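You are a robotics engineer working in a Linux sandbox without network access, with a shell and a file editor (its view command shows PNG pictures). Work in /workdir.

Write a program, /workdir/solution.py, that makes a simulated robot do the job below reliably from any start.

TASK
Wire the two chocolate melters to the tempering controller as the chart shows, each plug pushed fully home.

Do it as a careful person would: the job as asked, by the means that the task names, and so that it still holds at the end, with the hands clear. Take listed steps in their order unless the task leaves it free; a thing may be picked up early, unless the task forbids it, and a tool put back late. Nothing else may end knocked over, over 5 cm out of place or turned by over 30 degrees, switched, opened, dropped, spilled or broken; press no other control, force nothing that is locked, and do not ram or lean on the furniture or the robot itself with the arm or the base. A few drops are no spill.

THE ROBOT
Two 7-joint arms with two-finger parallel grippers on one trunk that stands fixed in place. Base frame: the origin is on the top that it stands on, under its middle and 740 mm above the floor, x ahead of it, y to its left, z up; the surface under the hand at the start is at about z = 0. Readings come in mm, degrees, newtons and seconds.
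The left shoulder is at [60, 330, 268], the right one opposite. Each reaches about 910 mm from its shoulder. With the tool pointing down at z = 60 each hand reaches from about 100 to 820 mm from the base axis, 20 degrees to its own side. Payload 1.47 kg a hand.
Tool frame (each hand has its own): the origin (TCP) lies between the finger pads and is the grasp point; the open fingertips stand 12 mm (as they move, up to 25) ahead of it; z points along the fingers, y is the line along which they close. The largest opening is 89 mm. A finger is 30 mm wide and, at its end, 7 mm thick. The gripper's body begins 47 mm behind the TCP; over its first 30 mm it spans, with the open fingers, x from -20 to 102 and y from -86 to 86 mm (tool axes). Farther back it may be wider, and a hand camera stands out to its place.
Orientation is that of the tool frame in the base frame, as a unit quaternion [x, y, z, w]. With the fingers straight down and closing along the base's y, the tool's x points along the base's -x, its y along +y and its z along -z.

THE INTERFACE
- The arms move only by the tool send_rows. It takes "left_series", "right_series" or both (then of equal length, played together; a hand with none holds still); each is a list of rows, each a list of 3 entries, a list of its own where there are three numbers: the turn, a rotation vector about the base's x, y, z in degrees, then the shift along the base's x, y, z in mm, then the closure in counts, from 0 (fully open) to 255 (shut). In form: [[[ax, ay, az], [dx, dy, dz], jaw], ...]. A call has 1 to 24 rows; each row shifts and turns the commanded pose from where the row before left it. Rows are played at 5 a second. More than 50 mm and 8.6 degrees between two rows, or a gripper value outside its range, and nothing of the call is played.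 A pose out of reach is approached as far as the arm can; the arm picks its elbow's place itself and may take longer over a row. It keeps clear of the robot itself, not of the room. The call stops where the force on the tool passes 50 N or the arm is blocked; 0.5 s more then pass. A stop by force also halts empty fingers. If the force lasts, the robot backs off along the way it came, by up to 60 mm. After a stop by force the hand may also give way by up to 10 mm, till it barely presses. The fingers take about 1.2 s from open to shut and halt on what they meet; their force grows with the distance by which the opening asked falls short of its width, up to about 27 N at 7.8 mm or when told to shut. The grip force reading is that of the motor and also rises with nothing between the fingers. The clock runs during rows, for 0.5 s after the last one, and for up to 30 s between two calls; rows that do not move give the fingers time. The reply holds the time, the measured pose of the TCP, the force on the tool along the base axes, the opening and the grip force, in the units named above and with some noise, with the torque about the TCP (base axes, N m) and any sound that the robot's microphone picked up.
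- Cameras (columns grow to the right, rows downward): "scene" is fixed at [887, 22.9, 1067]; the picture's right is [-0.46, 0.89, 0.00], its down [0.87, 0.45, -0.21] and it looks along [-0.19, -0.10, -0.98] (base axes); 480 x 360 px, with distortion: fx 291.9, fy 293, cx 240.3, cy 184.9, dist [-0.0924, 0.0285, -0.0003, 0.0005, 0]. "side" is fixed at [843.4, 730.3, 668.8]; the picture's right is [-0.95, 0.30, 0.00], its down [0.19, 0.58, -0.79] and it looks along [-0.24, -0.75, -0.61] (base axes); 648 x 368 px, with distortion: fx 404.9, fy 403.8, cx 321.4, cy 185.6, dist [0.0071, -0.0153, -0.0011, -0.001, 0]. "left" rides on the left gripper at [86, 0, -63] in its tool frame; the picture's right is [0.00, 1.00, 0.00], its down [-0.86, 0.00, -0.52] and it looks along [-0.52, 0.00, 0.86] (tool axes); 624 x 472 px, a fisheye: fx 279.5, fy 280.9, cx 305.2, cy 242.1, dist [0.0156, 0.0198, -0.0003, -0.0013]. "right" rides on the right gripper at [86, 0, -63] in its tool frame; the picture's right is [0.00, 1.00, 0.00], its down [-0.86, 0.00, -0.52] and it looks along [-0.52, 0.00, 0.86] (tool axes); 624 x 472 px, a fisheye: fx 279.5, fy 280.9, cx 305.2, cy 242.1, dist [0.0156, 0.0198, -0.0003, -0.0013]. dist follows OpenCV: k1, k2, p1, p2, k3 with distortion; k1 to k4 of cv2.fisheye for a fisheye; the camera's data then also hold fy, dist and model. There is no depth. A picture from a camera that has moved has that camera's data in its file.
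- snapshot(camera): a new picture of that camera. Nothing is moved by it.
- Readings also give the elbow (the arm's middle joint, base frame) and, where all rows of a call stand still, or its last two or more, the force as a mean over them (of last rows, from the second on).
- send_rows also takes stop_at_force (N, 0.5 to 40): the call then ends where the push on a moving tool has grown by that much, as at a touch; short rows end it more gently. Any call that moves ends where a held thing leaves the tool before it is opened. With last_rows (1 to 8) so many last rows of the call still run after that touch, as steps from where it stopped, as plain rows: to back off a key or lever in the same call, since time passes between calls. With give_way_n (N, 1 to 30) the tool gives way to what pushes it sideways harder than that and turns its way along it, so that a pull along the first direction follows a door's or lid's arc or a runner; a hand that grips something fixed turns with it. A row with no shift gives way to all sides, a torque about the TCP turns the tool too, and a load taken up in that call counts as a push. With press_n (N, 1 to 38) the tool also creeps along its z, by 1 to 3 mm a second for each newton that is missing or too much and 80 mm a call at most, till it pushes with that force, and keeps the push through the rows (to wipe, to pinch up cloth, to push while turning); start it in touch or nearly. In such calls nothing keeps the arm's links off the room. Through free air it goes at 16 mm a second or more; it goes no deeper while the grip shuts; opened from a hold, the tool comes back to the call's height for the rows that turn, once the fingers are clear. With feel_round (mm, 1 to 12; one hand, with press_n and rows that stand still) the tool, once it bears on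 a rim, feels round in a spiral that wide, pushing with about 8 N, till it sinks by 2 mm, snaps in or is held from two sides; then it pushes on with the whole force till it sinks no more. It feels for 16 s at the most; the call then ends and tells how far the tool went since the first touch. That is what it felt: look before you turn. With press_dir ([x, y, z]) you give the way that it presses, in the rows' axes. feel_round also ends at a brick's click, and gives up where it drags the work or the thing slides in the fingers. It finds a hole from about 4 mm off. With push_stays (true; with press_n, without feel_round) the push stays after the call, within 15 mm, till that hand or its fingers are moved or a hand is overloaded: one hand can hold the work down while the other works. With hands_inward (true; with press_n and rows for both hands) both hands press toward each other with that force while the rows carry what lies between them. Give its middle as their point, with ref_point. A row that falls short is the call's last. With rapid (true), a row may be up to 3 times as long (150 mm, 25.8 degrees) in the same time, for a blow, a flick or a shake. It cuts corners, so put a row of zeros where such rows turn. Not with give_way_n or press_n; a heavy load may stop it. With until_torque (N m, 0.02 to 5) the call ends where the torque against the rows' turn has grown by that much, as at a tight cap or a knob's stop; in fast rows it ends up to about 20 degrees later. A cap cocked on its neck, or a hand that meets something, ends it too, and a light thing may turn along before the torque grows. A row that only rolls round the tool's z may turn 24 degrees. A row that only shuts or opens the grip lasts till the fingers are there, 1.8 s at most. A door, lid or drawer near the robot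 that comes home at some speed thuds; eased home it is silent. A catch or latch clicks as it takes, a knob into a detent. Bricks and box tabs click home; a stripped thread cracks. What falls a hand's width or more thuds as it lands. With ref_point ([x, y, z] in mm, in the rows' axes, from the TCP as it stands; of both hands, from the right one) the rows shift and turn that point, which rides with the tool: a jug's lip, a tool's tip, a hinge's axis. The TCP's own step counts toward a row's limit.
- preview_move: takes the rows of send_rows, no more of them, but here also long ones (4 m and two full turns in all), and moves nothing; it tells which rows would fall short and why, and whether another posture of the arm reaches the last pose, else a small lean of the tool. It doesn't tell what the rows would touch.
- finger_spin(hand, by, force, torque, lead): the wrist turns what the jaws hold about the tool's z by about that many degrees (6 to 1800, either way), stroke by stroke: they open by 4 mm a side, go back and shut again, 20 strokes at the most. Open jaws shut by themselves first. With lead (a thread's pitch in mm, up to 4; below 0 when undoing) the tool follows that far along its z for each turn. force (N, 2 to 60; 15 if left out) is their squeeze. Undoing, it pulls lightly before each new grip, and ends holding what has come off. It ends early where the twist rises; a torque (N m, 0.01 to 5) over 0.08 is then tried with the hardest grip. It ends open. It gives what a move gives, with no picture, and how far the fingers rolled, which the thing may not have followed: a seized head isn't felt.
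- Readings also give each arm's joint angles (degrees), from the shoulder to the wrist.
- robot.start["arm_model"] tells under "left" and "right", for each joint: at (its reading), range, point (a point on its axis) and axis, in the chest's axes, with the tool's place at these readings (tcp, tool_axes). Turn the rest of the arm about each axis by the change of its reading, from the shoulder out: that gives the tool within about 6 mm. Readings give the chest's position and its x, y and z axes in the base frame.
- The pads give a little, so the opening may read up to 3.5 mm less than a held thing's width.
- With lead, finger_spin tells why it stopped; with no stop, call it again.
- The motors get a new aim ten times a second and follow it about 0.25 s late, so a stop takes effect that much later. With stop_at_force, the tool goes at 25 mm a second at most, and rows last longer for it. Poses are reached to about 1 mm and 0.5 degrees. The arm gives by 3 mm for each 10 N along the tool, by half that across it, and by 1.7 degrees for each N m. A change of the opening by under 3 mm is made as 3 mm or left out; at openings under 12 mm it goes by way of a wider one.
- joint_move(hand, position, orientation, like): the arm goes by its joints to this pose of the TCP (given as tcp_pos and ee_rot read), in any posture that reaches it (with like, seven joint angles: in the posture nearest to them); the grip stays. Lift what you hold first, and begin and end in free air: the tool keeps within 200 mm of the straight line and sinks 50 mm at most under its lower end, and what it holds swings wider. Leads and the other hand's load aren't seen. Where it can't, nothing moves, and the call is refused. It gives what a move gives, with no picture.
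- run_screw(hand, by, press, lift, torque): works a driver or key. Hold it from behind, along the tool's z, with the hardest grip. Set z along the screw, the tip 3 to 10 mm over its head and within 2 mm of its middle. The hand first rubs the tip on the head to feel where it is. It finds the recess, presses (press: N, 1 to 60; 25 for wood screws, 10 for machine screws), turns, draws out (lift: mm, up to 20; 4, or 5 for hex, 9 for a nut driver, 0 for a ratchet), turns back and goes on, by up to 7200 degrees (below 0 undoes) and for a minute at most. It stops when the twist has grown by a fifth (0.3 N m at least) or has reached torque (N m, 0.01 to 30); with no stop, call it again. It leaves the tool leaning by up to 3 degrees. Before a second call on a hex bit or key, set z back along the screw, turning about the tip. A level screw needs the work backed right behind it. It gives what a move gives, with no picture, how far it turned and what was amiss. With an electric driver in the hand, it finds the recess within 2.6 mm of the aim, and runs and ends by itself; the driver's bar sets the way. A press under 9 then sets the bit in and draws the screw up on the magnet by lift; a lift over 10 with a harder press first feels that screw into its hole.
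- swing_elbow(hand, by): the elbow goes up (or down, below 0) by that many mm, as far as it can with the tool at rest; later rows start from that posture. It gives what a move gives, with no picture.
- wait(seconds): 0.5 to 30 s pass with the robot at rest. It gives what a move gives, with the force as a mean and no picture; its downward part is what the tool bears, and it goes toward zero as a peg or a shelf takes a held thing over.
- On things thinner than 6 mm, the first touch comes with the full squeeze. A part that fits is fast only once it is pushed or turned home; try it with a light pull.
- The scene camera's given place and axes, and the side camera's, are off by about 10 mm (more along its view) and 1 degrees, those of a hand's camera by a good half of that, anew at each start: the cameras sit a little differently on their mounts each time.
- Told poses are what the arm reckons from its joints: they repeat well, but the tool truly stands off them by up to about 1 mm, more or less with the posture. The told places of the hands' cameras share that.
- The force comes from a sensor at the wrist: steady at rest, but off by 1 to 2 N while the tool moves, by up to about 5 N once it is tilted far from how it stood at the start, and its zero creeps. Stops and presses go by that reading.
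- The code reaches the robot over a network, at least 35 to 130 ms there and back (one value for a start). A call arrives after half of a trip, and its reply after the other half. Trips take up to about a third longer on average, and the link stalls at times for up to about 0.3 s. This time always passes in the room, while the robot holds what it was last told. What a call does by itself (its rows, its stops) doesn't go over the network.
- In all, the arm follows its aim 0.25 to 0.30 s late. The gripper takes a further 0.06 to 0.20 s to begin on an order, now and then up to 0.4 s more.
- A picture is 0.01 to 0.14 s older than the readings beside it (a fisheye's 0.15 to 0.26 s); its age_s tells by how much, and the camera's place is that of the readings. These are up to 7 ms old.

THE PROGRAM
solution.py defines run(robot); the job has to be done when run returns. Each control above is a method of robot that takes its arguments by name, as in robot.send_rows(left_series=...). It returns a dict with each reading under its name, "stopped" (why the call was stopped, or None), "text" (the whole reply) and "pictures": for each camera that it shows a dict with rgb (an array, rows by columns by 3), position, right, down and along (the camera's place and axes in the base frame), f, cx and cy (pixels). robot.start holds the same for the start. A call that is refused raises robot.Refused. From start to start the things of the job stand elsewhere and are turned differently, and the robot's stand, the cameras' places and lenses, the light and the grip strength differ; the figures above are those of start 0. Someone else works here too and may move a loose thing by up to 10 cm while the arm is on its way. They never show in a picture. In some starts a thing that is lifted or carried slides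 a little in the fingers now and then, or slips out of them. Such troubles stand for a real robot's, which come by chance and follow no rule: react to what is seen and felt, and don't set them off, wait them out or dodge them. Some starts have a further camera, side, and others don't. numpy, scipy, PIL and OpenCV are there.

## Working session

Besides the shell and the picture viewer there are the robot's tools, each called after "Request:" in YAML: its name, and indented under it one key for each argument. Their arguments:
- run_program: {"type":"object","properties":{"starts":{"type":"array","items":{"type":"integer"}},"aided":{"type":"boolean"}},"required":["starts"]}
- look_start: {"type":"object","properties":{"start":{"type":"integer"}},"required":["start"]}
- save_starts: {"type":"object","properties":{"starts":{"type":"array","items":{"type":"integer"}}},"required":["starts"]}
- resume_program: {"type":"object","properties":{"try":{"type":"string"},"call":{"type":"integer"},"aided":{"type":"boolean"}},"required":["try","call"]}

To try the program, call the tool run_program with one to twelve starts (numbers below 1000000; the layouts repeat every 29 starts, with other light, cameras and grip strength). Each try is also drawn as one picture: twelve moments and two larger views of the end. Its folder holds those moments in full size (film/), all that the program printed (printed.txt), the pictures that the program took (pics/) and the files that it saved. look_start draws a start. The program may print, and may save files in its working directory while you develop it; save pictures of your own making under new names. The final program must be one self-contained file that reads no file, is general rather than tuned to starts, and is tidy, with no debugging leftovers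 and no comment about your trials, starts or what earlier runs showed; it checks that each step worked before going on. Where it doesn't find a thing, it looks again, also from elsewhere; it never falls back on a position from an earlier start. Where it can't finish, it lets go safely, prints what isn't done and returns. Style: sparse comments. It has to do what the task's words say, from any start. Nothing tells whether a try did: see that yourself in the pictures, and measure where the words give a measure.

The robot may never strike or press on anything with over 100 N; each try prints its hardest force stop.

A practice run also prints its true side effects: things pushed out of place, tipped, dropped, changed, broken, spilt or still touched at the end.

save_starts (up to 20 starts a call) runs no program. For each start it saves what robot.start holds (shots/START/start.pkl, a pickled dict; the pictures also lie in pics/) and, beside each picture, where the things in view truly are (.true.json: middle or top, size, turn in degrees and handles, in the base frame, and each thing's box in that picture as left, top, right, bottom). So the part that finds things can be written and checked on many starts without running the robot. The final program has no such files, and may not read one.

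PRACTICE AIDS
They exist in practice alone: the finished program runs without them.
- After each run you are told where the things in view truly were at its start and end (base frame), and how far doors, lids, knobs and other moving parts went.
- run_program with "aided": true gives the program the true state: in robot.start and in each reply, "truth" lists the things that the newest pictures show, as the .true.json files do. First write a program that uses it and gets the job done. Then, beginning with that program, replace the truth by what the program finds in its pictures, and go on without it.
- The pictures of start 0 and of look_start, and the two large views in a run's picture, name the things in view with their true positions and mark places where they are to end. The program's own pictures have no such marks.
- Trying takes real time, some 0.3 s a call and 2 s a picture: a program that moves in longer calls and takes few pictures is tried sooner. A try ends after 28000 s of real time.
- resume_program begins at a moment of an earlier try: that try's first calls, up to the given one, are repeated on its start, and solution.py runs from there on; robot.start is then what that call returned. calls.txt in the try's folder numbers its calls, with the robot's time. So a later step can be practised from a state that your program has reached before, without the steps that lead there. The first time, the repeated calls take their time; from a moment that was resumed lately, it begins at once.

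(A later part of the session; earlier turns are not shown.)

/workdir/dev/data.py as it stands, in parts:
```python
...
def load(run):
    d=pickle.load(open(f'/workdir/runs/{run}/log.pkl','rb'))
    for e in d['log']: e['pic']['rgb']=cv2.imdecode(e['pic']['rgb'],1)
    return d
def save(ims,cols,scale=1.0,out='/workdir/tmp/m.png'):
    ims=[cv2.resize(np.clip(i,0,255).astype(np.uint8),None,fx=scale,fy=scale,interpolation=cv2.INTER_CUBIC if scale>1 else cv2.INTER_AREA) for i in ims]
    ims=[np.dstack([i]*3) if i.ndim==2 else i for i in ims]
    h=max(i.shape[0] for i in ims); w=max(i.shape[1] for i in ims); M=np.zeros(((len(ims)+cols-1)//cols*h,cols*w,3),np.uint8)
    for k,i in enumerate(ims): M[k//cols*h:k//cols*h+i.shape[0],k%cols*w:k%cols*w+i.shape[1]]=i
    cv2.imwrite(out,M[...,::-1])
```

```bash
cd /workdir && ls dev && for f in dev/env.py dev/data.py dev/layouts.py dev/feas.py dev/xjob.py dev/mkx.sh dev/mont.py tmp/cal.py tmp/c.py; do echo "=== $f"; cat $f; done
```

```text
base.py
cam.py
data.py
env.py
feas.py
kin.py
layouts.py
mkx.sh
model0.py
mont.py
xjob.py
=== dev/env.py
import sys; sys.path.insert(0,'/workdir/dev')
from data import *
import layouts as L, time, os
for _n in ('head','geo','arm','view','see'):
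    if os.path.exists(f'/workdir/src/{_n}.py'): exec(open(f'/workdir/src/{_n}.py').read())
np.set_printoptions(precision=1,suppress=True,linewidth=200)
def Rz(y): return turn([0,0,np.radians(y)])
def yawof(t): return t['yaw']%180-90
def one(T,k): return [t for t in T if k in t['name']][0]
def true_rings(T):
    out=[]
    for key,offs,dep,cols in(('brown',(13,65),80,'ry'),('controller',(-78,-26,26,78),70,'rryy'),('cream',(-65,-13),80,'ry')):
        t=one(T,key)
        out+=[(np.array([*t['centre'][:2],0.])+Rz(yawof(t))@[dep,o,45],yawof(t),{'r':'red','y':'yellow'}[c]) for o,c in zip(offs,cols)]
    return out
def true_boxes(T): return {k:np.array([*one(T,w)['centre'][:2],yawof(one(T,w))],float) for k,w in(('controller','controller'),('dark melter','brown'),('white melter','cream'))}
def true_plugs(T):
    out=[]
    for t in T:
        if 'plug' in t['name']:
            c=t['name'].split()[0]; y=yawof(t); out.append((c,np.r_[(np.array(t['centre'])-heading(y)*{'red':14.5,'yellow':12}[c])[:2],y]))
    return out
=== dev/data.py
import pickle,cv2,numpy as np,glob
def load(run):
    d=pickle.load(open(f'/workdir/runs/{run}/log.pkl','rb'))
    for e in d['log']: e['pic']['rgb']=cv2.imdecode(e['pic']['rgb'],1)
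    return d
def save(ims,cols,scale=1.0,out='/workdir/tmp/m.png'):
    ims=[cv2.resize(np.clip(i,0,255).astype(np.uint8),None,fx=scale,fy=scale,interpolation=cv2.INTER_CUBIC if scale>1 else cv2.INTER_AREA) for i in ims]
    ims=[np.dstack([i]*3) if i.ndim==2 else i for i in ims]
    h=max(i.shape[0] for i in ims); w=max(i.shape[1] for i in ims); M=np.zeros(((len(ims)+cols-1)//cols*h,cols*w,3),np.uint8)
    for k,i in enumerate(ims): M[k//cols*h:k//cols*h+i.shape[0],k%cols*w:k%cols*w+i.shape[1]]=i
    cv2.imwrite(out,M[...,::-1])
=== dev/layouts.py
import json,glob,pickle,numpy as np
def things(n):
    out=[]
    for f in sorted(glob.glob(f'/workdir/shots/{n}/pics/*.true.json')):
        for t in json.load(open(f))['things']:
            if not any(t['name']==o['name'] and np.linalg.norm(np.array(t['centre'])-o['centre'])<2 for o in out): out.append(t)
    return out
def start(n): return pickle.load(open(f'/workdir/shots/{n}/start.pkl','rb'))
if __name__=='__main__':
    for n in range(29):
        T=things(n); s=start(n)
        g=lambda k:[t for t in T if k in t['name']]
        f=lambda t:'(%d,%d,%d)'%(t['centre'][0],t['centre'][1],(t['yaw']-90+90)%180-90)
        print(n,'chart',*map(f,g('chart')),'D',*map(f,g('brown')),'C',*map(f,g('controller')),'W',*map(f,g('cream')),'| L',np.round(s['left_tcp_pos']),'R',np.round(s['right_tcp_pos']),list(s['pictures']))
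        for l in g('lead'):
            c=np.array(l['corners'])[:2,:2]
            col=l['name'].split()[0]
            ps=[min(g(col+' plug'),key=lambda t:np.linalg.norm(t['centre'][:2]-k)) for k in c]
            print('      ',col[0],*map(f,ps),end='')
        print('  others',sorted({t['name'] for t in T if not any(k in t['name'] for k in('plug','lead','melter','controller','chart'))}))
=== dev/feas.py
import sys,time; sys.path.insert(0,'/workdir/dev')
exec(''.join(open(f'/workdir/src/{n}.py').read() for n in('head','arm','view')))
import layouts as L
np.set_printoptions(precision=0,suppress=True,linewidth=200)
def block(c,R,h): return np.array(c,float),R,np.array(h,float)
def Rz(y): return turn([0,0,np.radians(y)])
def yawof(t): return (t['yaw'])%180-90
def obstacles(T):
    out=[]
    ch=[t for t in T if 'chart' in t['name']][0]; y=yawof(ch); c=np.array([*ch['centre'][:2],0.])
    out.append(block(c+Rz(y)@[-12,0,238],Rz(y)@turn([0,np.radians(-20),0]),[6,210,151]))
    for t in T:
        if 'melter' in t['name'] or 'controller' in t['name']:
            s=t['size']; out.append(block([*t['centre'][:2],s[2]/2],Rz(yawof(t)),[s[1]/2,s[0]/2,s[2]/2]))
    return out
def gap(B,r,blocks):
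    d=np.full(B.shape[:2],1e9)
    for c,R,h in blocks:
        e=np.abs((B-c)@R)-h
        d=np.minimum(d,np.linalg.norm(np.maximum(e,0),axis=-1)+np.minimum(e.max(-1),0))
    return d-r
def world(arm,Q,O,cy):
    B=arm.balls(Q); n=len(LINK_BALLS)
    return np.minimum.reduce([gap(B,arm.radii,O[:1]).min(1),gap(B[:,:n],arm.radii[:n],O[1:]).min(1),(B[...,1]-arm.radii-(cy-600)).min(1)]),B
if __name__=='__main__':
  for n in range(29):
    T=L.things(n); s=L.start(n); O=obstacles(T); A={h:Arm(s,h) for h in('left','right')}
    cy=[t for t in T if 'controller' in t['name']][0]['centre'][1]
    line=[]
    for key,offs,dep,top,back,us in(('brown',(13,65),80,129,66,(55,20)),('controller',(-78,-26,26,78),70,103,45,(-80,-40,0,40,80)),('cream',(-65,-13),80,129,66,(-55,-20))):
        t=[t for t in T if key in t['name']]
        if not t: continue
        t=t[0]; y=yawof(t); c=np.array([*t['centre'][:2],0.])
        for o in offs:
            res=[]
            for h,g in(('right','left'),('left','right')):
                p=c+Rz(y)@[dep+23,o,65]; Q=A[h].postures(p,tool_down(y,3))
                if not len(Q): res.append('   --      '); continue
                w,B=world(A[h],Q,O,cy); best=(-99,)
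                for u in us:
                  if abs(u-o)>110: continue
                  for roll in(0,15,30,45):
                    for flip in (0,180):
                        R=Rz(y)@turn([np.radians(roll*A[g].inward),0,0])@tool_down(flip)
                        Qg=A[g].postures(c+Rz(y)@[-back,u,top]-R[:,2]*25,R)
                        if not len(Qg): continue
                        wg,Bg=world(A[g],Qg,O,cy)
                        d=(np.linalg.norm(B[:,None,:,None]-Bg[None,:,None],axis=-1)-A[h].radii[:,None]-A[g].radii).min((2,3))
                        m=np.minimum(np.minimum(w[:,None],wg[None]),d); i,j=np.unravel_index(m.argmax(),m.shape)
                        if m[i,j]>best[0]+3: best=(m[i,j],u,roll,flip,'nf'[int(Q[i,1]<0)]+'nf'[int(Qg[j,1]<0)])
                res.append('%3d %s r%d%s'%(best[0],best[4],best[2],'b' if best[3] else ' ') if len(best)>1 else 'nohold')
            line.append('/'.join(res))
    print(n,' | '.join(line),flush=True)
=== dev/xjob.py
np.set_printoptions(precision=1,suppress=True,linewidth=200)
def Rz(y): return turn([0,0,np.radians(y)])
class XJob:
    def __init__(s,robot):
        s.robot=robot; s.state=robot.start
        if 'arm_model' not in robot.start: robot.start.update(MODEL0)
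        s.L,s.R=Hand(s,'left'),Hand(s,'right'); s.L.other=s.R; s.R.other=s.L
        T=s.truth(); s.blocks=[]
        ch=[t for t in T if 'chart' in t['name']][0]; y=ch['yaw']%180-90; c=np.array([*ch['centre'][:2],0.])
        s.blocks.append((c+Rz(y)@[-12,0,238],Rz(y)@turn([0,np.radians(-20),0]),np.array([6,210,151])))
        for t in T:
            if 'melter' in t['name'] or 'controller' in t['name']:
                z=t['size']; s.blocks.append((np.array([*t['centre'][:2],z[2]/2]),Rz(t['yaw']%180-90),np.array([z[1]/2,z[0]/2,z[2]/2])))
    def truth(s,name=''):
        T=s.robot.snapshot(camera='scene')['truth']; T=T['things'] if isinstance(T,dict) else T
        return [t for t in T if name in t['name']]
    def room_gaps(s,B,r,all=False):
        n=len(r) if all else len(LINK_BALLS)
        g=(block_gaps(B,s.blocks[0])-r).min(1)
        for b in s.blocks[1:]: g=np.minimum(g,(block_gaps(B[:,:n],b)-r[:n]).min(1))
        return np.minimum.reduce([g,(B[...,1]-r+630).min(1),(B[...,2]-r).min(1)])
    def call(s,name,**k):
        s.state=r=getattr(s.robot,name)(**k)
        h='left' if 'left_series' in k or k.get('hand')=='left' else 'right'
        print(' ',name,h,r['time_s'],r[h+'_tcp_pos'],np.degrees(turn_between(tool_down(0),Rotation.from_quat(r[h+'_ee_rot']).as_matrix())),'F',r[h+'_wrist_force'],'T',r[h+'_torque'],'w',r[h+'_width'],r['stopped'] or '',' '.join(l for l in r['text'].split('\n') if l.split(':')[0] not in ('time_s','chest position','chest axes') and not l.startswith(('left_','right_','left joints','right joints','truth')))[:400])
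        return r
=== dev/mkx.sh
cd /workdir; cat src/head.py src/arm.py src/view.py src/motion.py dev/model0.py dev/xjob.py tmp/t.py > solution.py
=== dev/mont.py
import sys, cv2, numpy as np
def mont(files, out, cols=2, scale=1.0):
    ims=[cv2.imread(f) for f in files]
    ims=[cv2.resize(i,None,fx=scale,fy=scale,interpolation=cv2.INTER_CUBIC if scale>1 else cv2.INTER_AREA) for i in ims]
    h=max(i.shape[0] for i in ims); w=max(i.shape[1] for i in ims)
    rows=(len(ims)+cols-1)//cols
    M=np.zeros((rows*h,cols*w,3),np.uint8)
    for k,i in enumerate(ims):
        M[(k//cols)*h:(k//cols)*h+i.shape[0],(k%cols)*w:(k%cols)*w+i.shape[1]]=i
    cv2.imwrite(out,M)
if __name__=='__main__':
    mont(sys.argv[4:],sys.argv[1],int(sys.argv[2]),float(sys.argv[3]))
=== tmp/cal.py
exec(open('/workdir/dev/env.py').read())
M={}
for n in (3,20,21,25,28):
    d=load(f'011_start{n}'); T=d['T']; log=d['log']
    for e in log: e['v']=View(e['pic'],np.zeros(6))
    B=find_boxes([e['v'] for e in log[2:4]])
    cams=[[e['v'] for e in log if e['side']==s and e['tag'] in('survey','cal')] for s in('left','right')]
    for reach in (20,6):
        S=sight_rings(cams[0]+cams[1],B,reach); B,mo,err=adjust(S,B,cams)
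    M[n,'left'],M[n,'right']=mo
pickle.dump(M,open('/workdir/tmp/mounts.pkl','wb'))
=== tmp/c.py
exec(open('/workdir/dev/env.py').read())
M=pickle.load(open('/workdir/tmp/mounts.pkl','rb')); ims=[]
for n in (3,20,21,25,28):
    d=load(f'011_start{n}'); T=d['T']; B=true_boxes(T); TP=true_plugs(T)
    for e in d['log'][2:]:
        if e['pos'][2]<200: continue
        v=View(e['pic'],M[n,e['side']][:6])
        for col in PLUGS:
            for p in find_plugs(v,col,B,set(),e['pos'],330):
                tp=min((q for c,q in TP if c==col),key=lambda q:np.linalg.norm(q[:2]-p.pose[:2]))
                if np.linalg.norm(tp[:2]-p.pose[:2])>4:
                    s=np.arange(-50,50,1/3); c=p.at(14); im=v.colours(grid(c[0]+s,c[1]+s,[p.height])[:,:,0]).copy()
                    a,b=[((p.at(k)-c)[1::-1]*3+150).astype(int) for k in(0,38)]; cv2.line(im,tuple(a),tuple(b),(0,255,0),1); cv2.circle(im,tuple(a),3,(0,255,0),1)
                    cv2.putText(im,'%d q%.2f d%d e%d'%(n,p.quality,np.linalg.norm(c-v.pos),np.linalg.norm(tp[:2]-p.pose[:2])),(3,15),0,.5,(255,255,255)); ims.append(im)
save(ims,6)
```

View /workdir/start0/pics/000_scene.png

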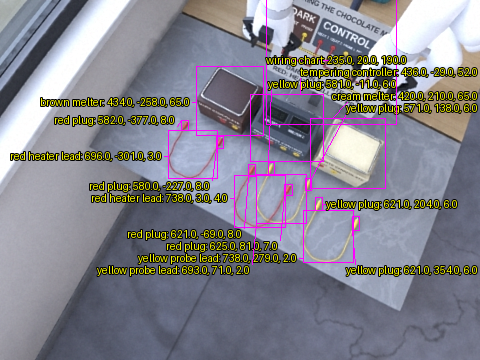

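View /workdir/start0/pics/000_side.png

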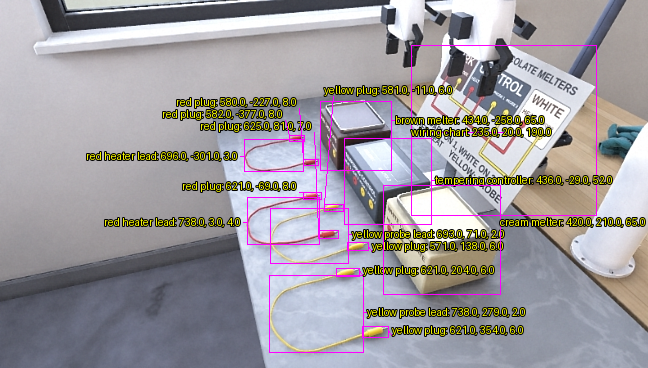

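```bash
cd /workdir && python3 dev/layouts.py
```

```text
0 chart (235,20,0) D (434,-258,-2) C (436,-29,1) W (420,210,0) | L [367. 136. 382.] R [ 356. -163.  326.] ['scene', 'right', 'left', 'side']
       r (625,81,-2) (621,-69,-1)       y (621,354,0) (621,204,0)       r (580,-227,1) (582,-377,1)       y (571,138,4) (581,-11,4)  others []
1 chart (245,34,-2) D (420,-260,0) C (411,-23,-1) W (434,203,1) | L [377. 107. 344.] R [ 410. -216.  319.] ['scene', 'right', 'left', 'side']
       r (591,-185,-11) (591,-185,-11)       y (676,336,22) (731,199,22)       r (541,-435,-15) (541,-435,-15)       y (539,-89,-28) (539,-89,-28)  others []
2 chart (274,-125,-2) D (485,-268,10) C (480,-25,0) W (475,225,-5) | L [364. 144. 356.] R [ 360. -155.  331.] ['scene', 'right', 'left', 'side']
       r (656,-42,27) (732,-172,31)       y (655,207,-20) (655,207,-20)       r (631,-301,-2) (732,-172,31)       y (623,160,1) (630,10,4)  others []
3 chart (279,-163,-4) D (474,-355,-5) C (476,-124,5) W (470,110,0) | L [386.  67. 330.] R [ 403. -226.  286.] ['scene', 'right', 'left', 'side']
       r (624,-27,6) (643,-176,7)       y (567,262,35) (654,140,35)       r (613,-397,15) (652,-542,15)       y (658,-62,-5) (658,-62,-5)  others []
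4 chart (238,118,0) D (431,-174,6) C (430,75,0) W (420,310,0) | L [403. 228. 292.] R [384. -76. 387.] ['scene', 'right', 'left', 'side']
       r (561,-84,-21) (609,-156,30)       y (553,194,-24) (645,121,15)       r (609,-156,30) (675,-290,28)       y (604,266,15) (645,121,15)  others []
5 chart (231,13,3) D (431,-280,9) C (449,-37,5) W (438,206,4) | L [356. 164. 352.] R [ 365. -142.  372.] ['scene', 'right', 'left', 'side']
       r (587,-95,31) (665,-223,31)       y (578,231,-20) (588,136,19)       r (514,-422,-29) (514,-422,-29)       y (588,136,19) (607,-14,12)  others []
6 chart (252,-18,1) D (444,-250,-3) C (436,-19,0) W (433,217,-7) | L [418. 198. 288.] R [ 368. -133.  383.] ['scene', 'right', 'left', 'side']
       r (650,-54,0) (649,-204,0)       y (551,390,10) (577,243,10)       r (513,-445,-24) (513,-445,-24)       y (552,-45,-8) (552,-45,-8)  others []
7 chart (229,-26,-2) D (425,-261,4) C (441,-15,2) W (442,226,-12) | L [362. 150. 370.] R [ 360. -155.  392.] ['scene', 'right', 'left', 'side']
       r (610,-203,-22) (610,-203,-22)       y (606,248,-31) (597,148,18)       r (559,-297,26) (624,-432,26)       y (597,148,18) (634,4,19)  others []
8 chart (291,-15,4) D (484,-303,5) C (480,-75,0) W (493,156,-3) | L [377. 107. 300.] R [ 398. -237.  334.] ['scene', 'right', 'left', 'side']
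       r (679,-158,-9) (679,-158,-9)       y (636,349,6) (651,200,6)       r (649,-230,-1) (647,-380,-1)       y (666,64,32) (723,-96,34)  others []
9 chart (243,88,0) D (441,-163,5) C (434,79,3) W (417,316,-1) | L [380. 264. 381.] R [384. -74. 334.] ['scene', 'right', 'left', 'side']
       r (561,62,22) (618,-77,22)       y (626,190,-12) (642,247,-5)       r (588,-132,8) (609,-281,8)       y (629,98,-5) (629,98,-5)  others []
10 chart (245,23,3) D (424,-210,1) C (439,20,6) W (454,279,-11) | L [363. 146. 358.] R [ 375. -111.  368.] ['scene', 'right', 'left', 'side']
       r (611,-176,-2) (645,-235,11)       y (633,415,8) (654,267,8)       r (645,-235,11) (673,-382,11)       y (607,218,22) (664,79,22)  others []
11 chart (234,46,2) D (420,-260,0) C (445,-31,5) W (445,202,2) | L [374. 115. 316.] R [ 341. -193.  382.] ['scene', 'right', 'left', 'side']
       r (567,-179,-27) (747,-248,-35)       y (587,315,38) (679,196,38)       r (661,-370,-35) (661,-370,-35)       y (578,216,12) (609,70,12)  others []
12 chart (242,-63,0) D (432,-266,5) C (413,-29,3) W (457,209,-8) | L [351. 174. 385.] R [ 410. -214.  310.] ['scene', 'right', 'left', 'side']
       r (562,-94,29) (648,-216,32)       y (706,239,7) (724,93,8)       r (634,-154,13) (672,-299,15)       y (596,8,-10) (724,93,8)  others []
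13 chart (249,-33,0) D (432,-267,3) C (459,-36,0) W (459,206,1) | L [421. 192. 290.] R [ 429. -173.  295.] ['scene', 'right', 'left', 'side']
       r (666,-114,0) (666,-114,0)       y (618,243,-4) (618,243,-4)       r (582,-187,16) (623,-331,16)       y (632,134,16) (673,-11,13)  others []
14 chart (256,-28,2) D (455,-211,-2) C (431,18,3) W (442,256,6) | L [439. 229. 294.] R [ 367. -135.  336.] ['scene', 'right', 'left', 'side']
       r (609,127,16) (650,-17,16)       y (681,159,-35) (681,159,-35)       r (568,-390,-16) (568,-390,-16)       y (599,69,-16) (681,159,-35)  others []
15 chart (237,50,-3) D (444,-162,5) C (455,69,2) W (438,310,-2) | L [355. 166. 369.] R [ 377. -105.  374.] ['scene', 'right', 'left', 'side']
       r (612,46,29) (685,-84,29)       y (570,458,16) (611,314,16)       r (652,-147,7) (669,-296,7)       y (602,135,-1) (600,-15,-1)  others []
16 chart (235,-92,1) D (450,-257,-6) C (430,-25,0) W (434,229,-7) | L [377. 108. 335.] R [ 364. -143.  328.] ['scene', 'right', 'left', 'side']
       r (564,74,15) (604,-71,15)       y (621,325,28) (692,193,28)       r (614,-165,26) (681,-299,26)       y (619,127,14) (656,-18,14)  others []
17 chart (289,32,4) D (478,-203,4) C (481,32,4) W (506,270,-9) | L [353. 169. 335.] R [ 353. -169.  353.] ['scene', 'right', 'left', 'side']
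       r (637,-6,17) (681,-148,19)       y (677,287,30) (751,156,30)       r (609,-249,-4) (681,-148,19)       y (642,202,6) (657,53,6)  others []
18 chart (229,88,-2) D (430,-264,-3) C (456,-31,-4) W (434,202,-3) | L [363. 147. 322.] R [ 338. -198.  392.] ['scene', 'right', 'left', 'side']
       r (594,-72,15) (634,-217,15)       y (671,244,13) (704,99,13)       r (516,-454,-34) (516,-454,-34)       y (639,153,7) (658,4,7)  others []
19 chart (232,-65,3) D (423,-317,0) C (427,-80,-1) W (428,159,-2) | L [378. 103. 369.] R [ 412. -210.  307.] ['scene', 'right', 'left', 'side']
       r (647,-10,2) (653,-160,3)       y (555,299,10) (580,151,10)       r (626,-286,37) (716,-406,37)       y (555,-68,-19) (555,-68,-19)  others []
20 chart (174,5,37) D (504,-252,-17) C (485,-21,1) W | L [362. 592. 327.] R [ 357. -163.  384.] ['scene', 'right', 'left', 'side']
       r (670,-58,0) (669,-208,0)       y (692,317,38) (784,199,38)       r (646,-271,1) (649,-421,1)       y (683,-17,-11) (683,-17,-11)  others []
21 chart (280,2,0) D C (483,-72,-5) W (470,160,0) | L [382.  84. 349.] R [ 323. -632.  312.] ['scene', 'right', 'left', 'side']
       r (631,-101,19) (679,-243,19)       y (674,171,-17) (674,171,-17)       r (709,-435,-20) (709,-435,-20)       y (617,90,35) (703,-32,35)  others []
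22 chart (232,18,2) D (419,-155,0) C (448,91,-6) W (448,334,-13) | L [402. 281. 343.] R [384. -78. 343.] ['scene', 'right', 'left', 'side']
       r (586,-109,-20) (586,-109,-20)       y (670,440,20) (721,301,20)       r (475,-366,-29) (475,-366,-29)       y (593,241,24) (654,105,24)  others []
23 chart (245,67,1) D (447,-259,-4) C (447,-25,-2) W (449,207,-2) | L [369. 132. 341.] R [ 413. -210.  288.] ['scene', 'right', 'left', 'side']
       r (604,-227,-9) (666,-280,7)       y (677,365,-2) (673,217,-2)       r (651,-132,10) (666,-280,7)       y (624,145,4) (635,-4,4)  others []
24 chart (235,-125,-2) D (425,-262,-4) C (449,-27,-5) W (435,218,-9) | L [376. 110. 301.] R [ 430. -172.  295.] ['scene', 'right', 'left', 'side']
       r (621,-215,-10) (621,-215,-10)       y (595,368,9) (619,220,9)       r (558,-405,-9) (558,-405,-9)       y (583,0,-15) (583,0,-15)  others []
25 chart (242,27,2) D (429,-156,8) C (430,75,0) W (442,321,-13) | L [420. 196. 285.] R [379. -97. 290.] ['scene', 'right', 'left', 'side']
       r (553,8,-11) (650,-63,38)       y (586,485,2) (591,336,2)       r (650,-63,38) (741,-182,38)       y (597,212,1) (599,62,1)  others []
26 chart (227,-92,0) D (419,-314,1) C (450,-72,1) W (426,168,-6) | L [379.  97. 367.] R [ 329. -213.  381.] ['scene', 'right', 'left', 'side']
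       r (626,-89,28) (698,-221,29)       y (580,325,8) (600,176,8)       r (588,-223,16) (629,-367,16)       y (617,128,3) (624,-22,3)  others []
27 chart (234,-8,1) D (420,-260,0) C (439,-27,-1) W (461,200,1) | L [351. 174. 357.] R [ 365. -140.  389.] ['scene', 'right', 'left', 'side']
       r (612,-224,-9) (723,-247,-35)       y (616,198,-23) (616,198,-23)       r (637,-370,-35) (637,-370,-35)       y (594,138,19) (643,-4,19)  others []
28 chart (251,-38,0) D (435,-263,2) C (420,-27,1) W (431,207,6) | L [435. 158. 300.] R [ 350. -176.  370.] ['scene', 'right', 'left', 'side']
       r (618,-69,4) (623,-219,3)       y (628,198,-13) (658,104,-32)       r (608,-160,42) (709,-267,46)       y (578,-22,-32) (578,-22,-32)  others []
```

```bash
cd /workdir && ls runs/010_start0 runs/010_start0/film runs/009_start0; cat runs/009_start0/printed.txt | cut -c1-330 | head -90
```

```text
runs/009_start0:
calls.txt
film
film.png
pics
printed.txt
solution.py

runs/010_start0:
calls.txt
film
film.png
pics
printed.txt
solution.py

runs/010_start0/film:
00_104s.png
01_105s.png
02_112s.png
03_118s.png
04_125s.png
05_138s.png
06_138s.png
07_150s.png
08_150s.png
09_160s.png
10_161s.png
11_163s.png
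{'name': 'brown melter', 'centre': [434.0, -258.0, 65.0], 'size': [190.0, 160.0, 129.0], 'yaw': 88.0, 'tilt': 0, 'foot_top_z': [0.0, 129.0]}
55 0 0 -8.0 [ 30.  36.  43.  79. -24.  75.  72.]
55 0 180 14.0 [  53.   30.    9.   79.   -5.   71. -120.]
55 15 0 17.0 [58. 19. -1. 99. 12. 50. 48.]
55 15 180 13.0 [  36.   20.   24.  100.    0.   50. -125.]
55 30 0 42.0 [ 64.  13. -10. 113.  36.  35.  27.]
55 30 180 11.0 [166. -46. -99. 112. -45.  39. -99.]
55 45 0 36.0 [ 25.  12.  32. 121.  61.  23.   0.]
55 45 180 6.0 [ 164.  -32. -106.  126.    1.   10. -137.]
20 0 0 -37.0 [ 33.  46.  49.  66. -33.  81.  75.]
20 0 180 6.0 [  63.   37.   -3.   68.    2.   76. -122.]
20 15 0 -15.0 [-79. -37. 122.  89.  46.  64.  32.]
20 15 180 16.0 [  50.   25.   10.   91.    5.   52. -125.]
20 30 0 10.0 [103.  27. -54. 104.  58.  47.  18.]
20 30 180 10.0 [  14.   24.   48.  108.   -1.   30. -126.]
20 45 0 35.0 [ 43.  15.  16. 115.  61.  23.   3.]
20 45 180 5.0 [ 168.  -48. -106.  117.  -46.   16. -101.]
  send_rows left 66.7 [560.1, 329.9, 330.1] [-0.1 -0.1 -0.1] F [-0.2, -0.2, -0.4] T [0.03, -0.03, 0.0] w 0.0  
travel left 3 39 39
  joint_move left 68.1 [579.2, 216.0, 360.6] [  0.7 -13.   -8.6] F [0.0, 0.2, 0.0] T [-0.02, 0.01, -0.01] w 0.0  
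   want [110.  -1. -96.  99.  -4.  68.   6.] got [106.  -2. -91.  99.  -6.  69.   7.] 68.1
  joint_move left 69.6 [523.6, 9.0, 353.9] [-19.9 -13.4  -8.9] F [-0.4, -0.2, -0.2] T [0.04, -0.05, 0.01] w 0.0  
   want [ 93.   0. -63. 104.  14.  56.  16.] got [104.   0. -74. 104.  15.  56.  15.] 69.6
  joint_move left 71.3 [417.6, -146.6, 344.0] [-36.9  -5.3  -3.2] F [-0.1, 0.1, 0.4] T [0.02, 0.01, -0.01] w 0.0  
   want [ 76.   2. -29. 109.  33.  43.  25.] got [ 78.   2. -30. 109.  33.  43.  25.] 71.3
  joint_move left 72.4 [370.0, -188.3, 209.7] [-30.    0.3  -1.9] F [-0.3, 0.1, -0.1] T [-0.01, 0.01, 0.0] w 0.0  
   want [ 64.  13. -10. 113.  36.  35.  27.] got [ 62.  13.  -7. 113.  35.  34.  28.] 72.4
  send_rows left 73.4 [371.4, -188.0, 163.3] [-30.2   0.7  -1.7] F [0.0, 0.0, 0.5] T [0.03, 0.0, -0.01] w 0.0  
  send_rows left 74.4 [371.2, -188.0, 163.6] [-30.1   0.6  -1.9] F [0.1, 0.0, 0.3] T [0.02, 0.03, -0.02] w 0.0  
  send_rows left 76.1 [370.4, -188.6, 152.1] [-30.1   0.7  -1.7] F [-0.2, 0.3, 1.3] T [0.05, 0.04, -0.03] w 0.0 stopped in row 6 (left hand): the force on the tool changed by as much as was asked; the commanded pose now lies on the row's line, as far along as the tool got stopped in row 6 (left hand): the force on the tool chang
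expected [ 370.4 -188.2  150.7]
  send_rows left 78.2 [370.8, -188.9, 152.1] [-30.7   0.3  -2.2] F [-7.6, 10.6, 24.5] T [0.08, 0.29, -0.08] w 0.0  
[{'name': 'brown melter', 'centre': [434.0, -258.0, 65.0], 'size': [190.0, 160.0, 129.0], 'yaw': 88.0, 'tilt': 0, 'foot_top_z': [0.0, 129.0]}]
  send_rows right 79.4 [546.1, -248.6, 64.6] [ 0.1 -0.2 -2.3] F [0.4, -0.4, -0.4] T [0.07, 0.06, 0.0] w 14.8  
  send_rows right 80.8 [540.7, -249.4, 64.4] [ 0.  -0.1 -2.3] F [0.0, -1.1, -1.0] T [-0.03, 0.03, 0.02] w 14.8 stopped in row 4 (right hand): the force on the tool changed by as much as was asked; the commanded pose now lies on the row's line, as far along as the tool got stopped in row 4 (right hand): the force on the tool chan
  send_rows right 84.3 [530.8, -251.1, 66.5] [ 0.2 -1.1 -2.3] F [27.2, -3.6, -9.3] T [0.05, 0.1, 0.31] w 14.8  heard: snap
time_s: 84.3
left_tcp_pos: [370.0, -189.8, 152.3]
left_ee_rot: [0.964, -0.02, -0.003, 0.265]
left_wrist_force: [-8.4, 9.6, 24.5]
left_mean force: [-8.0, 9.76, 24.37]
left_still pressing with: 25
left_torque: [0.06, 0.22, -0.08]
left_width: 0.0
left_grip_force: 21.7
left_joint angles: [59.6, 18.0, -3.3, 115.4, 42.9, 27.2, 18.9]
left_elbow: [134.1, 210.2, 530.1]
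right_tcp_pos: [530.8, -251.1, 66.5]
right_ee_rot: [1.0, -0.02, 0.01, -0.002]
right_wrist_force: [27.2, -3.6, -9.3]
right_mean force: [23.47, -2.3, -8.91]
right_torque: [0.05, 0.1, 0.31]
right_width: 14.8
right_grip_force: 26.5
right_joint angles: [133.8, -27.6, -122.9, 125.7, -34.9, 42.8, 36.5]
right_elbow: [203.1, -415.9, 514.1]
right joints allow a turn about the tool's z of: [150.0, -230.0]
chest position: [0.2, 0.0, 268.0]
chest axes: [[1.0, 0.0, 0.0001], [0.0, 1.0, -0.0001], [-0.0001, 0.0001, 1.0]]
heard: snap
  send_rows right 85.3 [530.8, -251.1, 66.5] [ 0.2 -1.1 -2.3] F [27.1, -3.6, -9.1] T [0.05, 0.13, 0.31] w 14.8  
[{'name': 'brown melter', 'centre': [432.0, -259.0, 65.0], 'size': [190.0, 160.0, 129.0], 'yaw': 88.0, 'tilt': 0, 'foot_top_z': [0.0, 130.0]}] [{'name': 'red plug', 'centre': [621.0, -69.0, 8.0], 'size': [15.0, 15.0, 48.0], 'yaw': 89.0, 'tilt': 90, 'foot_top_z': [0.0, 15.0]}, {'name': 'red plug', 'centre': [625.0, 81.0, 7.0], 's
  send_rows right 86.7 [528.7, -251.0, 66.8] [ 0.2  0.8 -2.2] F [23.7, -3.1, -6.0] T [0.08, 1.02, 0.22] w 34.5  
  send_rows right 87.7 [528.7, -251.1, 66.7] [ 0.2  0.9 -2.2] F [23.7, -3.3, -6.1] T [0.09, 1.02, 0.23] w 34.5  
  send_rows right 88.7 [526.2, -248.7, 124.1] [ 0.2 -0.5 -2.4] F [7.7, -0.9, -4.2] T [0.05, -0.14, 0.07] w 34.5  
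  send_rows left 89.6 [369.9, -187.6, 182.9] [-29.8   0.7  -2. ] F [0.2, 0.3, 0.3] T [-0.01, 0.02, -0.03] w 0.0  
```

```bash
cd /workdir && ls runs/005_start0/pics | head -40; cat > tmp/c2.py <<'EOF'
exec(open('/workdir/dev/env.py').read())
d=load('011_start28')
print([(i,e['tag'],e['side'],e['pos']) for i,e in enumerate(d['log'])])
ims=[d['log'][i]['pic']['rgb'] for i in (2,3,8)]
ims.append(cv2.imread(sorted(glob.glob('/workdir/runs/005_start0/pics/*right.png'))[2])[...,::-1])
save(ims,2)
EOF
rm -f tmp/m.png; python3 tmp/c2.py
```

```text
000_left.json
000_left.png
000_right.json
000_right.png
000_scene.json
000_scene.png
000_side.json
000_side.png
007_scene.json
007_scene.png
010_right.json
010_right.png
016_right.json
016_right.png
020_right.json
020_right.png
023_right.json
023_right.png
026_right.json
026_right.png
044_right.json
044_right.png
047_side.json
047_side.png
052_right.json
052_right.png
053_scene.json
053_scene.png
055_scene.json
055_scene.png
058_right.json
058_right.png
064_right.json
064_right.png
068_right.json
068_right.png
071_right.json
071_right.png
074_right.json
074_right.png
[(0, 'chart', 'left', array([440.4, 259.9, 375.2])), (1, 'chart', 'right', array([ 439.7, -260.2,  375.1])), (2, 'survey', 'left', array([640. , 269.6, 249.9])), (3, 'survey', 'right', array([ 639.9, -270.1,  250.2])), (4, 'cal', 'left', array([620.2, 104.6, 229.9])), (5, 'cal', 'left', array([580. , 184.5, 150.3])), (6, 'cal', 'left', array([579.6,  53.1, 150.3])), (7, 'cal', 'left', array([560. , 102.8, 100. ])), (8, 'hover', 'left', array([636.2, 196.5, 109.7])), (9, 'hover', 'left', array([669.8, 341.1, 110.2])), (10, 'hover', 'left', array([584.8, -24.7, 110.1])), (11, 'cal', 'right', array([ 620.5, -156.4,  229.1])), (12, 'cal', 'right', array([ 579.6, -236.4,  150.4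])), (13, 'cal', 'right', array([ 580. , -106.7,  149.8])), (14, 'cal', 'right', array([ 560.1, -157.6,  100.1])), (15, 'hover', 'right', array([ 630.9, -219. ,  110.2])), (16, 'hover', 'right', array([625.7, -68.9, 110.3])), (17, 'hover', 'right', array([ 714.8, -261.6,  110. ]))]
```

View /workdir/tmp/m.png

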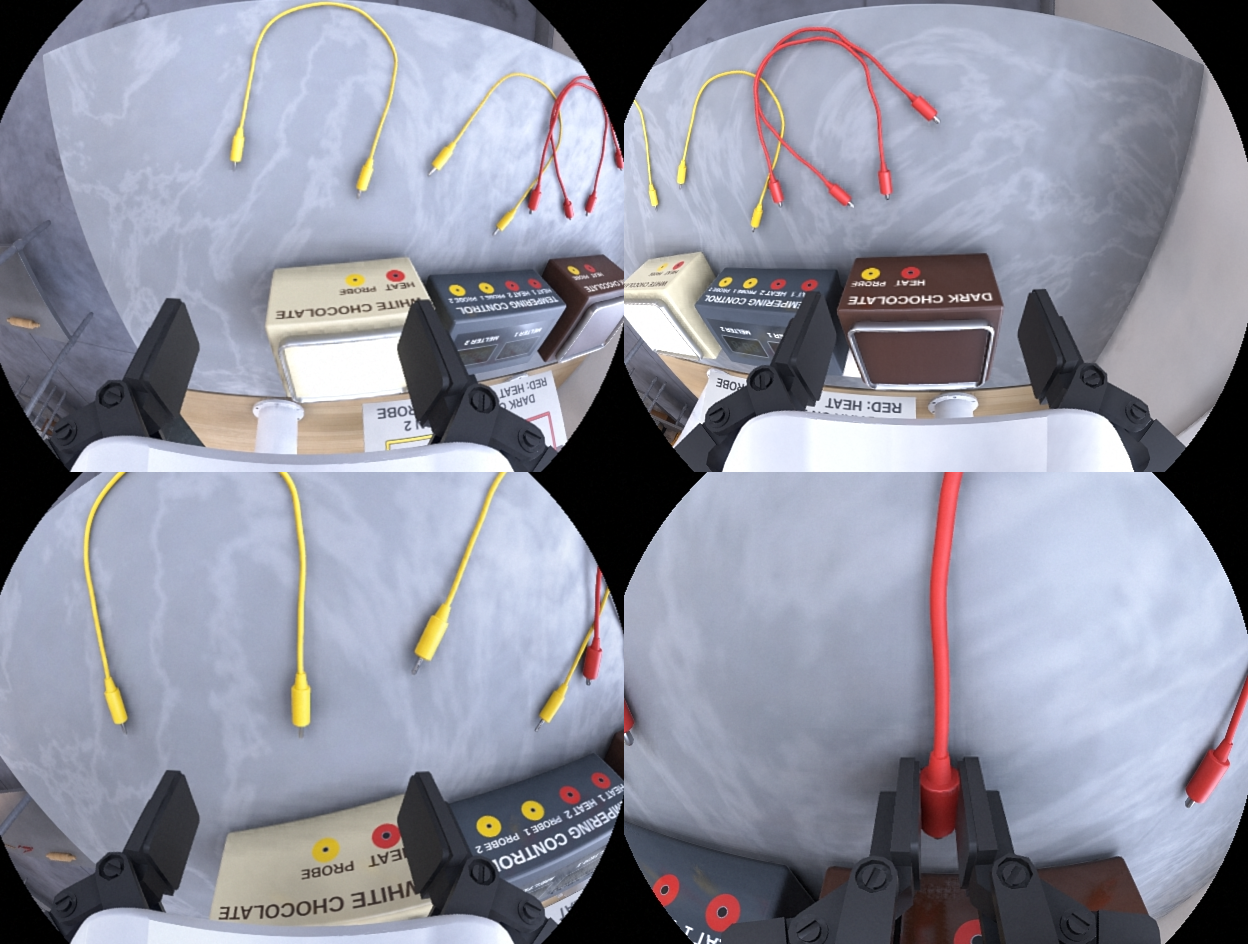

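```bash
cd /workdir && awk '/^def run/,0' runs/010_start0/solution.py; cut -c1-420 runs/010_start0/printed.txt | head -60
```

```text
def run(robot):
    j=XJob(robot); h,g=j.L,j.R; h.jaw=255
    m=j.truth('controller')[0]; y=m['yaw']-90; c=np.array([*m['centre'][:2],0.]); print(m)
    best=(-99,)
    for u in (-40,0,40):
        for roll in (0,15,30):
            for flip in (0,180):
                R=Rz(y)@turn([np.radians(roll*g.arm.inward),0,0])@tool_down(flip); p=c+Rz(y)@[-45,u,103]-R[:,2]*25
                Q=g.arm.postures(p+[0,0,60],R)
                if not len(Q): continue
                Q2,least=g.follow(Q,[(p+[0,0,60],R),(p,R)],g.gap); i=least.argmax()
                print(u,roll,flip,least[i].round(),np.degrees(Q[i]).round())
                if least[i]>best[0]+3: best=(least[i],p,R,Q[i])
    _,p,R,q=best
    g.go(g.pos+[30,0,100])
    g.jaw=255; g.rest(1); g.travel(q)
    g.go(p+[0,0,12],R); g.rest(2)
    g.go(p-[0,0,12],R,mm=4,stop_at_force=5); print('expected',p)
    g.rest(8,press_n=25,press_dir=[0,0,-1],push_stays=True)
    robot.snapshot(camera='side')
    n=heading(y); h.rest(2); p0=h.pos; R0=h.rot
    for off in ([0,3.5,-2],[0,-3,3],[0,0,-6]):
        h.go(p0+off,R0); h.rest(2)
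        h.go(h.pos-n*20,mm=3,stop_at_force=3)
        h.rest(3,press_n=6,press_dir=list(-n),feel_round=7)
        print(j.state['text'][-600:].split('chest axes')[-1])
        h.rest(2); print(j.truth('controller'),[t for t in j.truth('yellow plug') if t['centre'][2]>20])
        if 'snap' in j.state['text']: break
        h.go(h.pos+n*20,mm=5)
{'name': 'tempering controller', 'centre': [436.0, -29.0, 52.0], 'size': [220.0, 140.0, 103.0], 'yaw': 91.0, 'tilt': 0, 'foot_top_z': [0.0, 103.0]}
-40 0 0 57.0 [ 175.    9. -138.  131.    7.   56.   32.]
-40 0 180 25.0 [ 150.   16. -115.  130.   17.   58. -156.]
-40 15 0 71.0 [-98.  19. 132. 140.  -2.  44.  34.]
-40 15 180 24.0 [  82.  -19.  -48.  140.   -2.   44. -146.]
-40 30 0 73.0 [-98.  26. 125. 148.  10.  34.  19.]
-40 30 180 21.0 [ -81.   45.  108.  147.  -26.   38. -134.]
0 0 0 23.0 [ 175.    3. -133.  126.    2.   56.   40.]
0 0 180 25.0 [ 175.    3. -133.  126.    2.   56. -140.]
0 15 0 44.0 [ 146.   21. -113.  134.   41.   54.    7.]
0 15 180 24.0 [  12.   -9.   24.  135.   22.   46. -159.]
0 30 0 60.0 [ 87. -19. -53. 144.  18.  32.  18.]
0 30 180 21.0 [ 102.  -31.  -69.  145.   -6.   31. -144.]
40 0 0 -5.0 [116.  10. -73. 120.  12.  58.  36.]
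40 0 180 24.0 [ 175.   -5. -128.  120.   -5.   57. -131.]
40 15 0 11.0 [ 175.    5. -134.  131.   21.   45.   26.]
40 15 180 23.0 [ 175.    5. -134.  131.   21.   45. -154.]
40 30 0 29.0 [ 175.    9. -139.  138.   49.   41.    0.]
40 30 180 20.0 [ 104.  -18.  -65.  141.   16.   29. -156.]
  send_rows right 107.1 [589.8, -329.9, 430.4] [-0.1  0.2  0.2] F [0.2, -0.1, 0.1] T [0.01, 0.02, 0.0] w 88.5  
  send_rows right 109.0 [589.8, -329.9, 430.2] [-0.1  0.2  0.2] F [0.2, -0.1, 0.1] T [0.01, 0.02, 0.0] w 0.0  
travel right 3 40 40
  joint_move right 110.4 [509.5, -218.7, 445.9] [ 6.4  2.5 14.4] F [0.6, 0.0, 0.5] T [-0.02, 0.08, 0.01] w 0.0  
   want [122. -26. -86.  75. -19. 105.  17.] got [122. -25. -86.  75. -19. 105.  16.] 110.4
  joint_move right 111.8 [393.8, -126.5, 447.3] [ 6.  6. 28.] F [0.4, 0.0, 0.5] T [0.0, 0.05, 0.01] w 0.0  
   want [106. -24. -59.  89. -12. 105.  19.] got [102. -21. -57.  89.  -9. 104.  16.] 111.8
  joint_move right 113.4 [398.9, -96.8, 449.6] [-1.4 -7.1 18.8] F [0.0, 0.1, -0.1] T [-0.02, -0.01, 0.0] w 0.0  
   want [ 60. -15. -18.  96. -10.  92.  23.] got [ 57. -14. -16.  96.  -9.  92.  22.] 113.4
  joint_move right 115.0 [445.2, -79.0, 354.9] [-7.1 -6.8 11.3] F [0.1, -0.2, -0.3] T [0.02, 0.01, 0.0] w 0.0  
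   want [ 14.  -6.  22. 103.  -8.  80.  27.] got [ 15.  -6.  22. 103.  -7.  80.  26.] 115.0
  joint_move right 116.7 [483.2, -94.7, 259.7] [-2.2 -1.8  3.1] F [-0.1, -0.3, 0.0] T [0.05, -0.02, 0.0] w 0.0  
   want [-31.   3.  63. 110.  -5.  68.  30.] got [-32.   3.  64. 110.  -6.  68.  30.] 116.7
  joint_move right 118.3 [510.5, -117.8, 257.8] [11.9 -4.  -7.1] F [0.5, -0.4, 0.0] T [0.04, 0.06, 0.02] w 0.0  
   want [-77.  12. 103. 117.  -3.  56.  34.] got [-76.  13. 102. 117.  -5.  56.  35.] 118.3
  joint_move right 119.7 [391.5, -76.2, 187.2] [14.9  0.1  0.7] F [0.5, -0.2, 0.4] T [0.02, 0.07, 0.02] w 0.0  
   want [-98.  19. 132. 140.  -2.  44.  34.] got [-102.   18.  135.  140.    0.   44.   33.] 119.7
  send_rows right 120.7 [392.5, -76.5, 139.2] [14.9  0.2  1.1] F [0.1, 0.4, -0.1] T [-0.04, 0.01, 0.01] w 0.0  
  send_rows right 121.7 [392.3, -76.4, 139.4] [14.9  0.2  1.1] F [0.1, 0.2, -0.3] T [-0.01, 0.01, 0.01] w 0.0  
  send_rows right 123.3 [392.7, -75.7, 127.8] [14.9  0.2  1.1] F [-0.1, -0.6, 1.3] T [0.01, 0.03, 0.01] w 0.0 stopped in row 5 (right hand): the force on the tool changed by as much as was asked; the commanded pose now lies on the row's line, as far along as the tool got stopped in row 5 (right hand): the force on the tool changed by as much as was asked; the commanded pose now lies on the row's line, as far along as
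expected [391.8 -76.2 127.1]
  send_rows right 125.5 [392.9, -75.7, 127.8] [15.1  0.2  1.3] F [-9.3, -7.8, 25.9] T [-0.2, 0.63, 0.21] w 0.0  
  send_rows left 126.5 [540.4, 51.1, 66.4] [0.  0.1 0.9] F [-0.1, 0.2, 0.0] T [-0.04, -0.01, 0.0] w 12.5  
  send_rows left 127.4 [540.1, 54.7, 64.2] [0.  0.1 0.9] F [0.0, 0.3, 0.2] T [-0.05, 0.0, 0.0] w 12.5  
  send_rows left 128.4 [540.2, 54.6, 64.3] [0.  0.1 0.9] F [-0.1, 0.2, 0.1] T [-0.03, -0.02, 0.0] w 12.5  
  send_rows left 129.7 [535.9, 55.4, 64.7] [0.  0.1 0.9] F [0.2, -0.1, -0.3] T [0.03, -0.04, -0.01] w 12.5 stopped in row 4 (left hand): the force on the tool changed by as much as was asked; the commanded pose now lies on the row's line, as far along as the tool got stopped in row 4 (left hand): the force on the tool changed by as much as was asked; the commanded pose now lies on the row's line, as far along as the 
  send_rows left 137.0 [527.5, 50.0, 66.0] [ 0.  -1.   1.1] F [0.7, 0.4, -0.3] T [-0.04, -0.07, -0.01] w 12.5 stopped in row 3 (left hand): it sank and bears again, or is held from two sides; the commanded pose is now the measured one the left tool went since the first touch: [-8.2, -5.2, 1.4] stopped in row 3 (left hand): it sank and bears again, or is held from two sides; the commanded pose is now the measured one
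: [[1.0, 0.0, 0.0003], [0.0, 1.0, 0.0], [-0.0003, 0.0, 1.0]]
stopped in row 3 (left hand): it sank and bears again, or is held from two sides; the commanded pose is now the measured one
  send_rows left 138.1 [527.5, 50.0, 66.0] [ 0.  -1.   1.1] F [-0.3, 0.5, 0.3] T [-0.04, 0.0, -0.01] w 12.5  
[{'name': 'tempering controller', 'centre': [436.0, -29.0, 52.0], 'size': [220.0, 140.0, 103.0], 'yaw': 91.0, 'tilt': 0, 'foot_top_z': [0.0, 103.0]}] [{'name': 'yellow plug', 'centre': [522.0, 50.0, 45.0], 'size': [12.0, 12.0, 52.0], 'yaw': 91.0, 'tilt': 89, 'foot_top_z': [39.0, 52.0]}]
  send_rows left 139.8 [547.0, 50.0, 66.2] [ 0.  -1.   1.1] F [-0.5, 0.0, -0.3] T [0.0, -0.06, 0.0] w 12.5  
  send_rows left 140.6 [541.2, 48.6, 70.1] [0.  0.1 1.1] F [-0.3, 0.2, -0.3] T [-0.02, -0.04, -0.01] w 12.5  
  send_rows left 141.6 [541.3, 48.7, 69.9] [0.  0.1 1.1] F [-0.3, 0.2, -0.4] T [-0.03, -0.04, 0.0] w 12.5  
  send_rows left 142.9 [536.0, 48.5, 69.9] [0.  0.1 1.1] F [0.5, 0.2, -0.4] T [-0.04, -0.06, 0.0] w 12.5 stopped in row 4 (left hand): the force on the tool changed by as much as was asked; the commanded pose now lies on the row's line, as far along as the tool got stopped in row 4 (left hand): the force on the tool changed by as much as was asked; the commanded pose now lies on the row's line, as far along as the to
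  send_rows left 149.2 [527.6, 49.9, 66.0] [ 0.  -0.7  0.8] F [0.0, 1.5, 1.4] T [-0.02, 0.02, -0.04] w 12.5 stopped in row 3 (left hand): it sank and bears again, or is held from two sides; the commanded pose is now the measured one the left tool went since the first touch: [-8.4, 1.1, -4.1] stopped in row 3 (left hand): it sank and bears again, or is held from two sides; the commanded pose is now the measured one
: [[1.0, 0.0, 0.0004], [0.0, 1.0, -0.0001], [-0.0004, 0.0001, 1.0]]
stopped in row 3 (left hand): it sank and bears again, or is held from two sides; the commanded pose is now the measured one
  send_rows left 150.2 [527.6, 49.9, 66.0] [ 0.  -0.7  0.8] F [0.6, 0.2, -0.4] T [-0.02, -0.06, 0.0] w 12.5  
[{'name': 'tempering controller', 'centre': [436.0, -29.0, 52.0], 'size': [220.0, 140.0, 103.0], 'yaw': 91.0, 'tilt': 0, 'foot_top_z': [0.0, 103.0]}] [{'name': 'yellow plug', 'centre': [522.0, 50.0, 45.0], 'size': [12.0, 12.0, 52.0], 'yaw': 91.0, 'tilt': 89, 'foot_top_z': [39.0, 52.0]}]
  send_rows left 151.9 [547.2, 50.3, 65.4] [ 0.  -0.7  0.9] F [-0.3, 0.0, -0.3] T [0.0, -0.04, 0.0] w 12.5  
```

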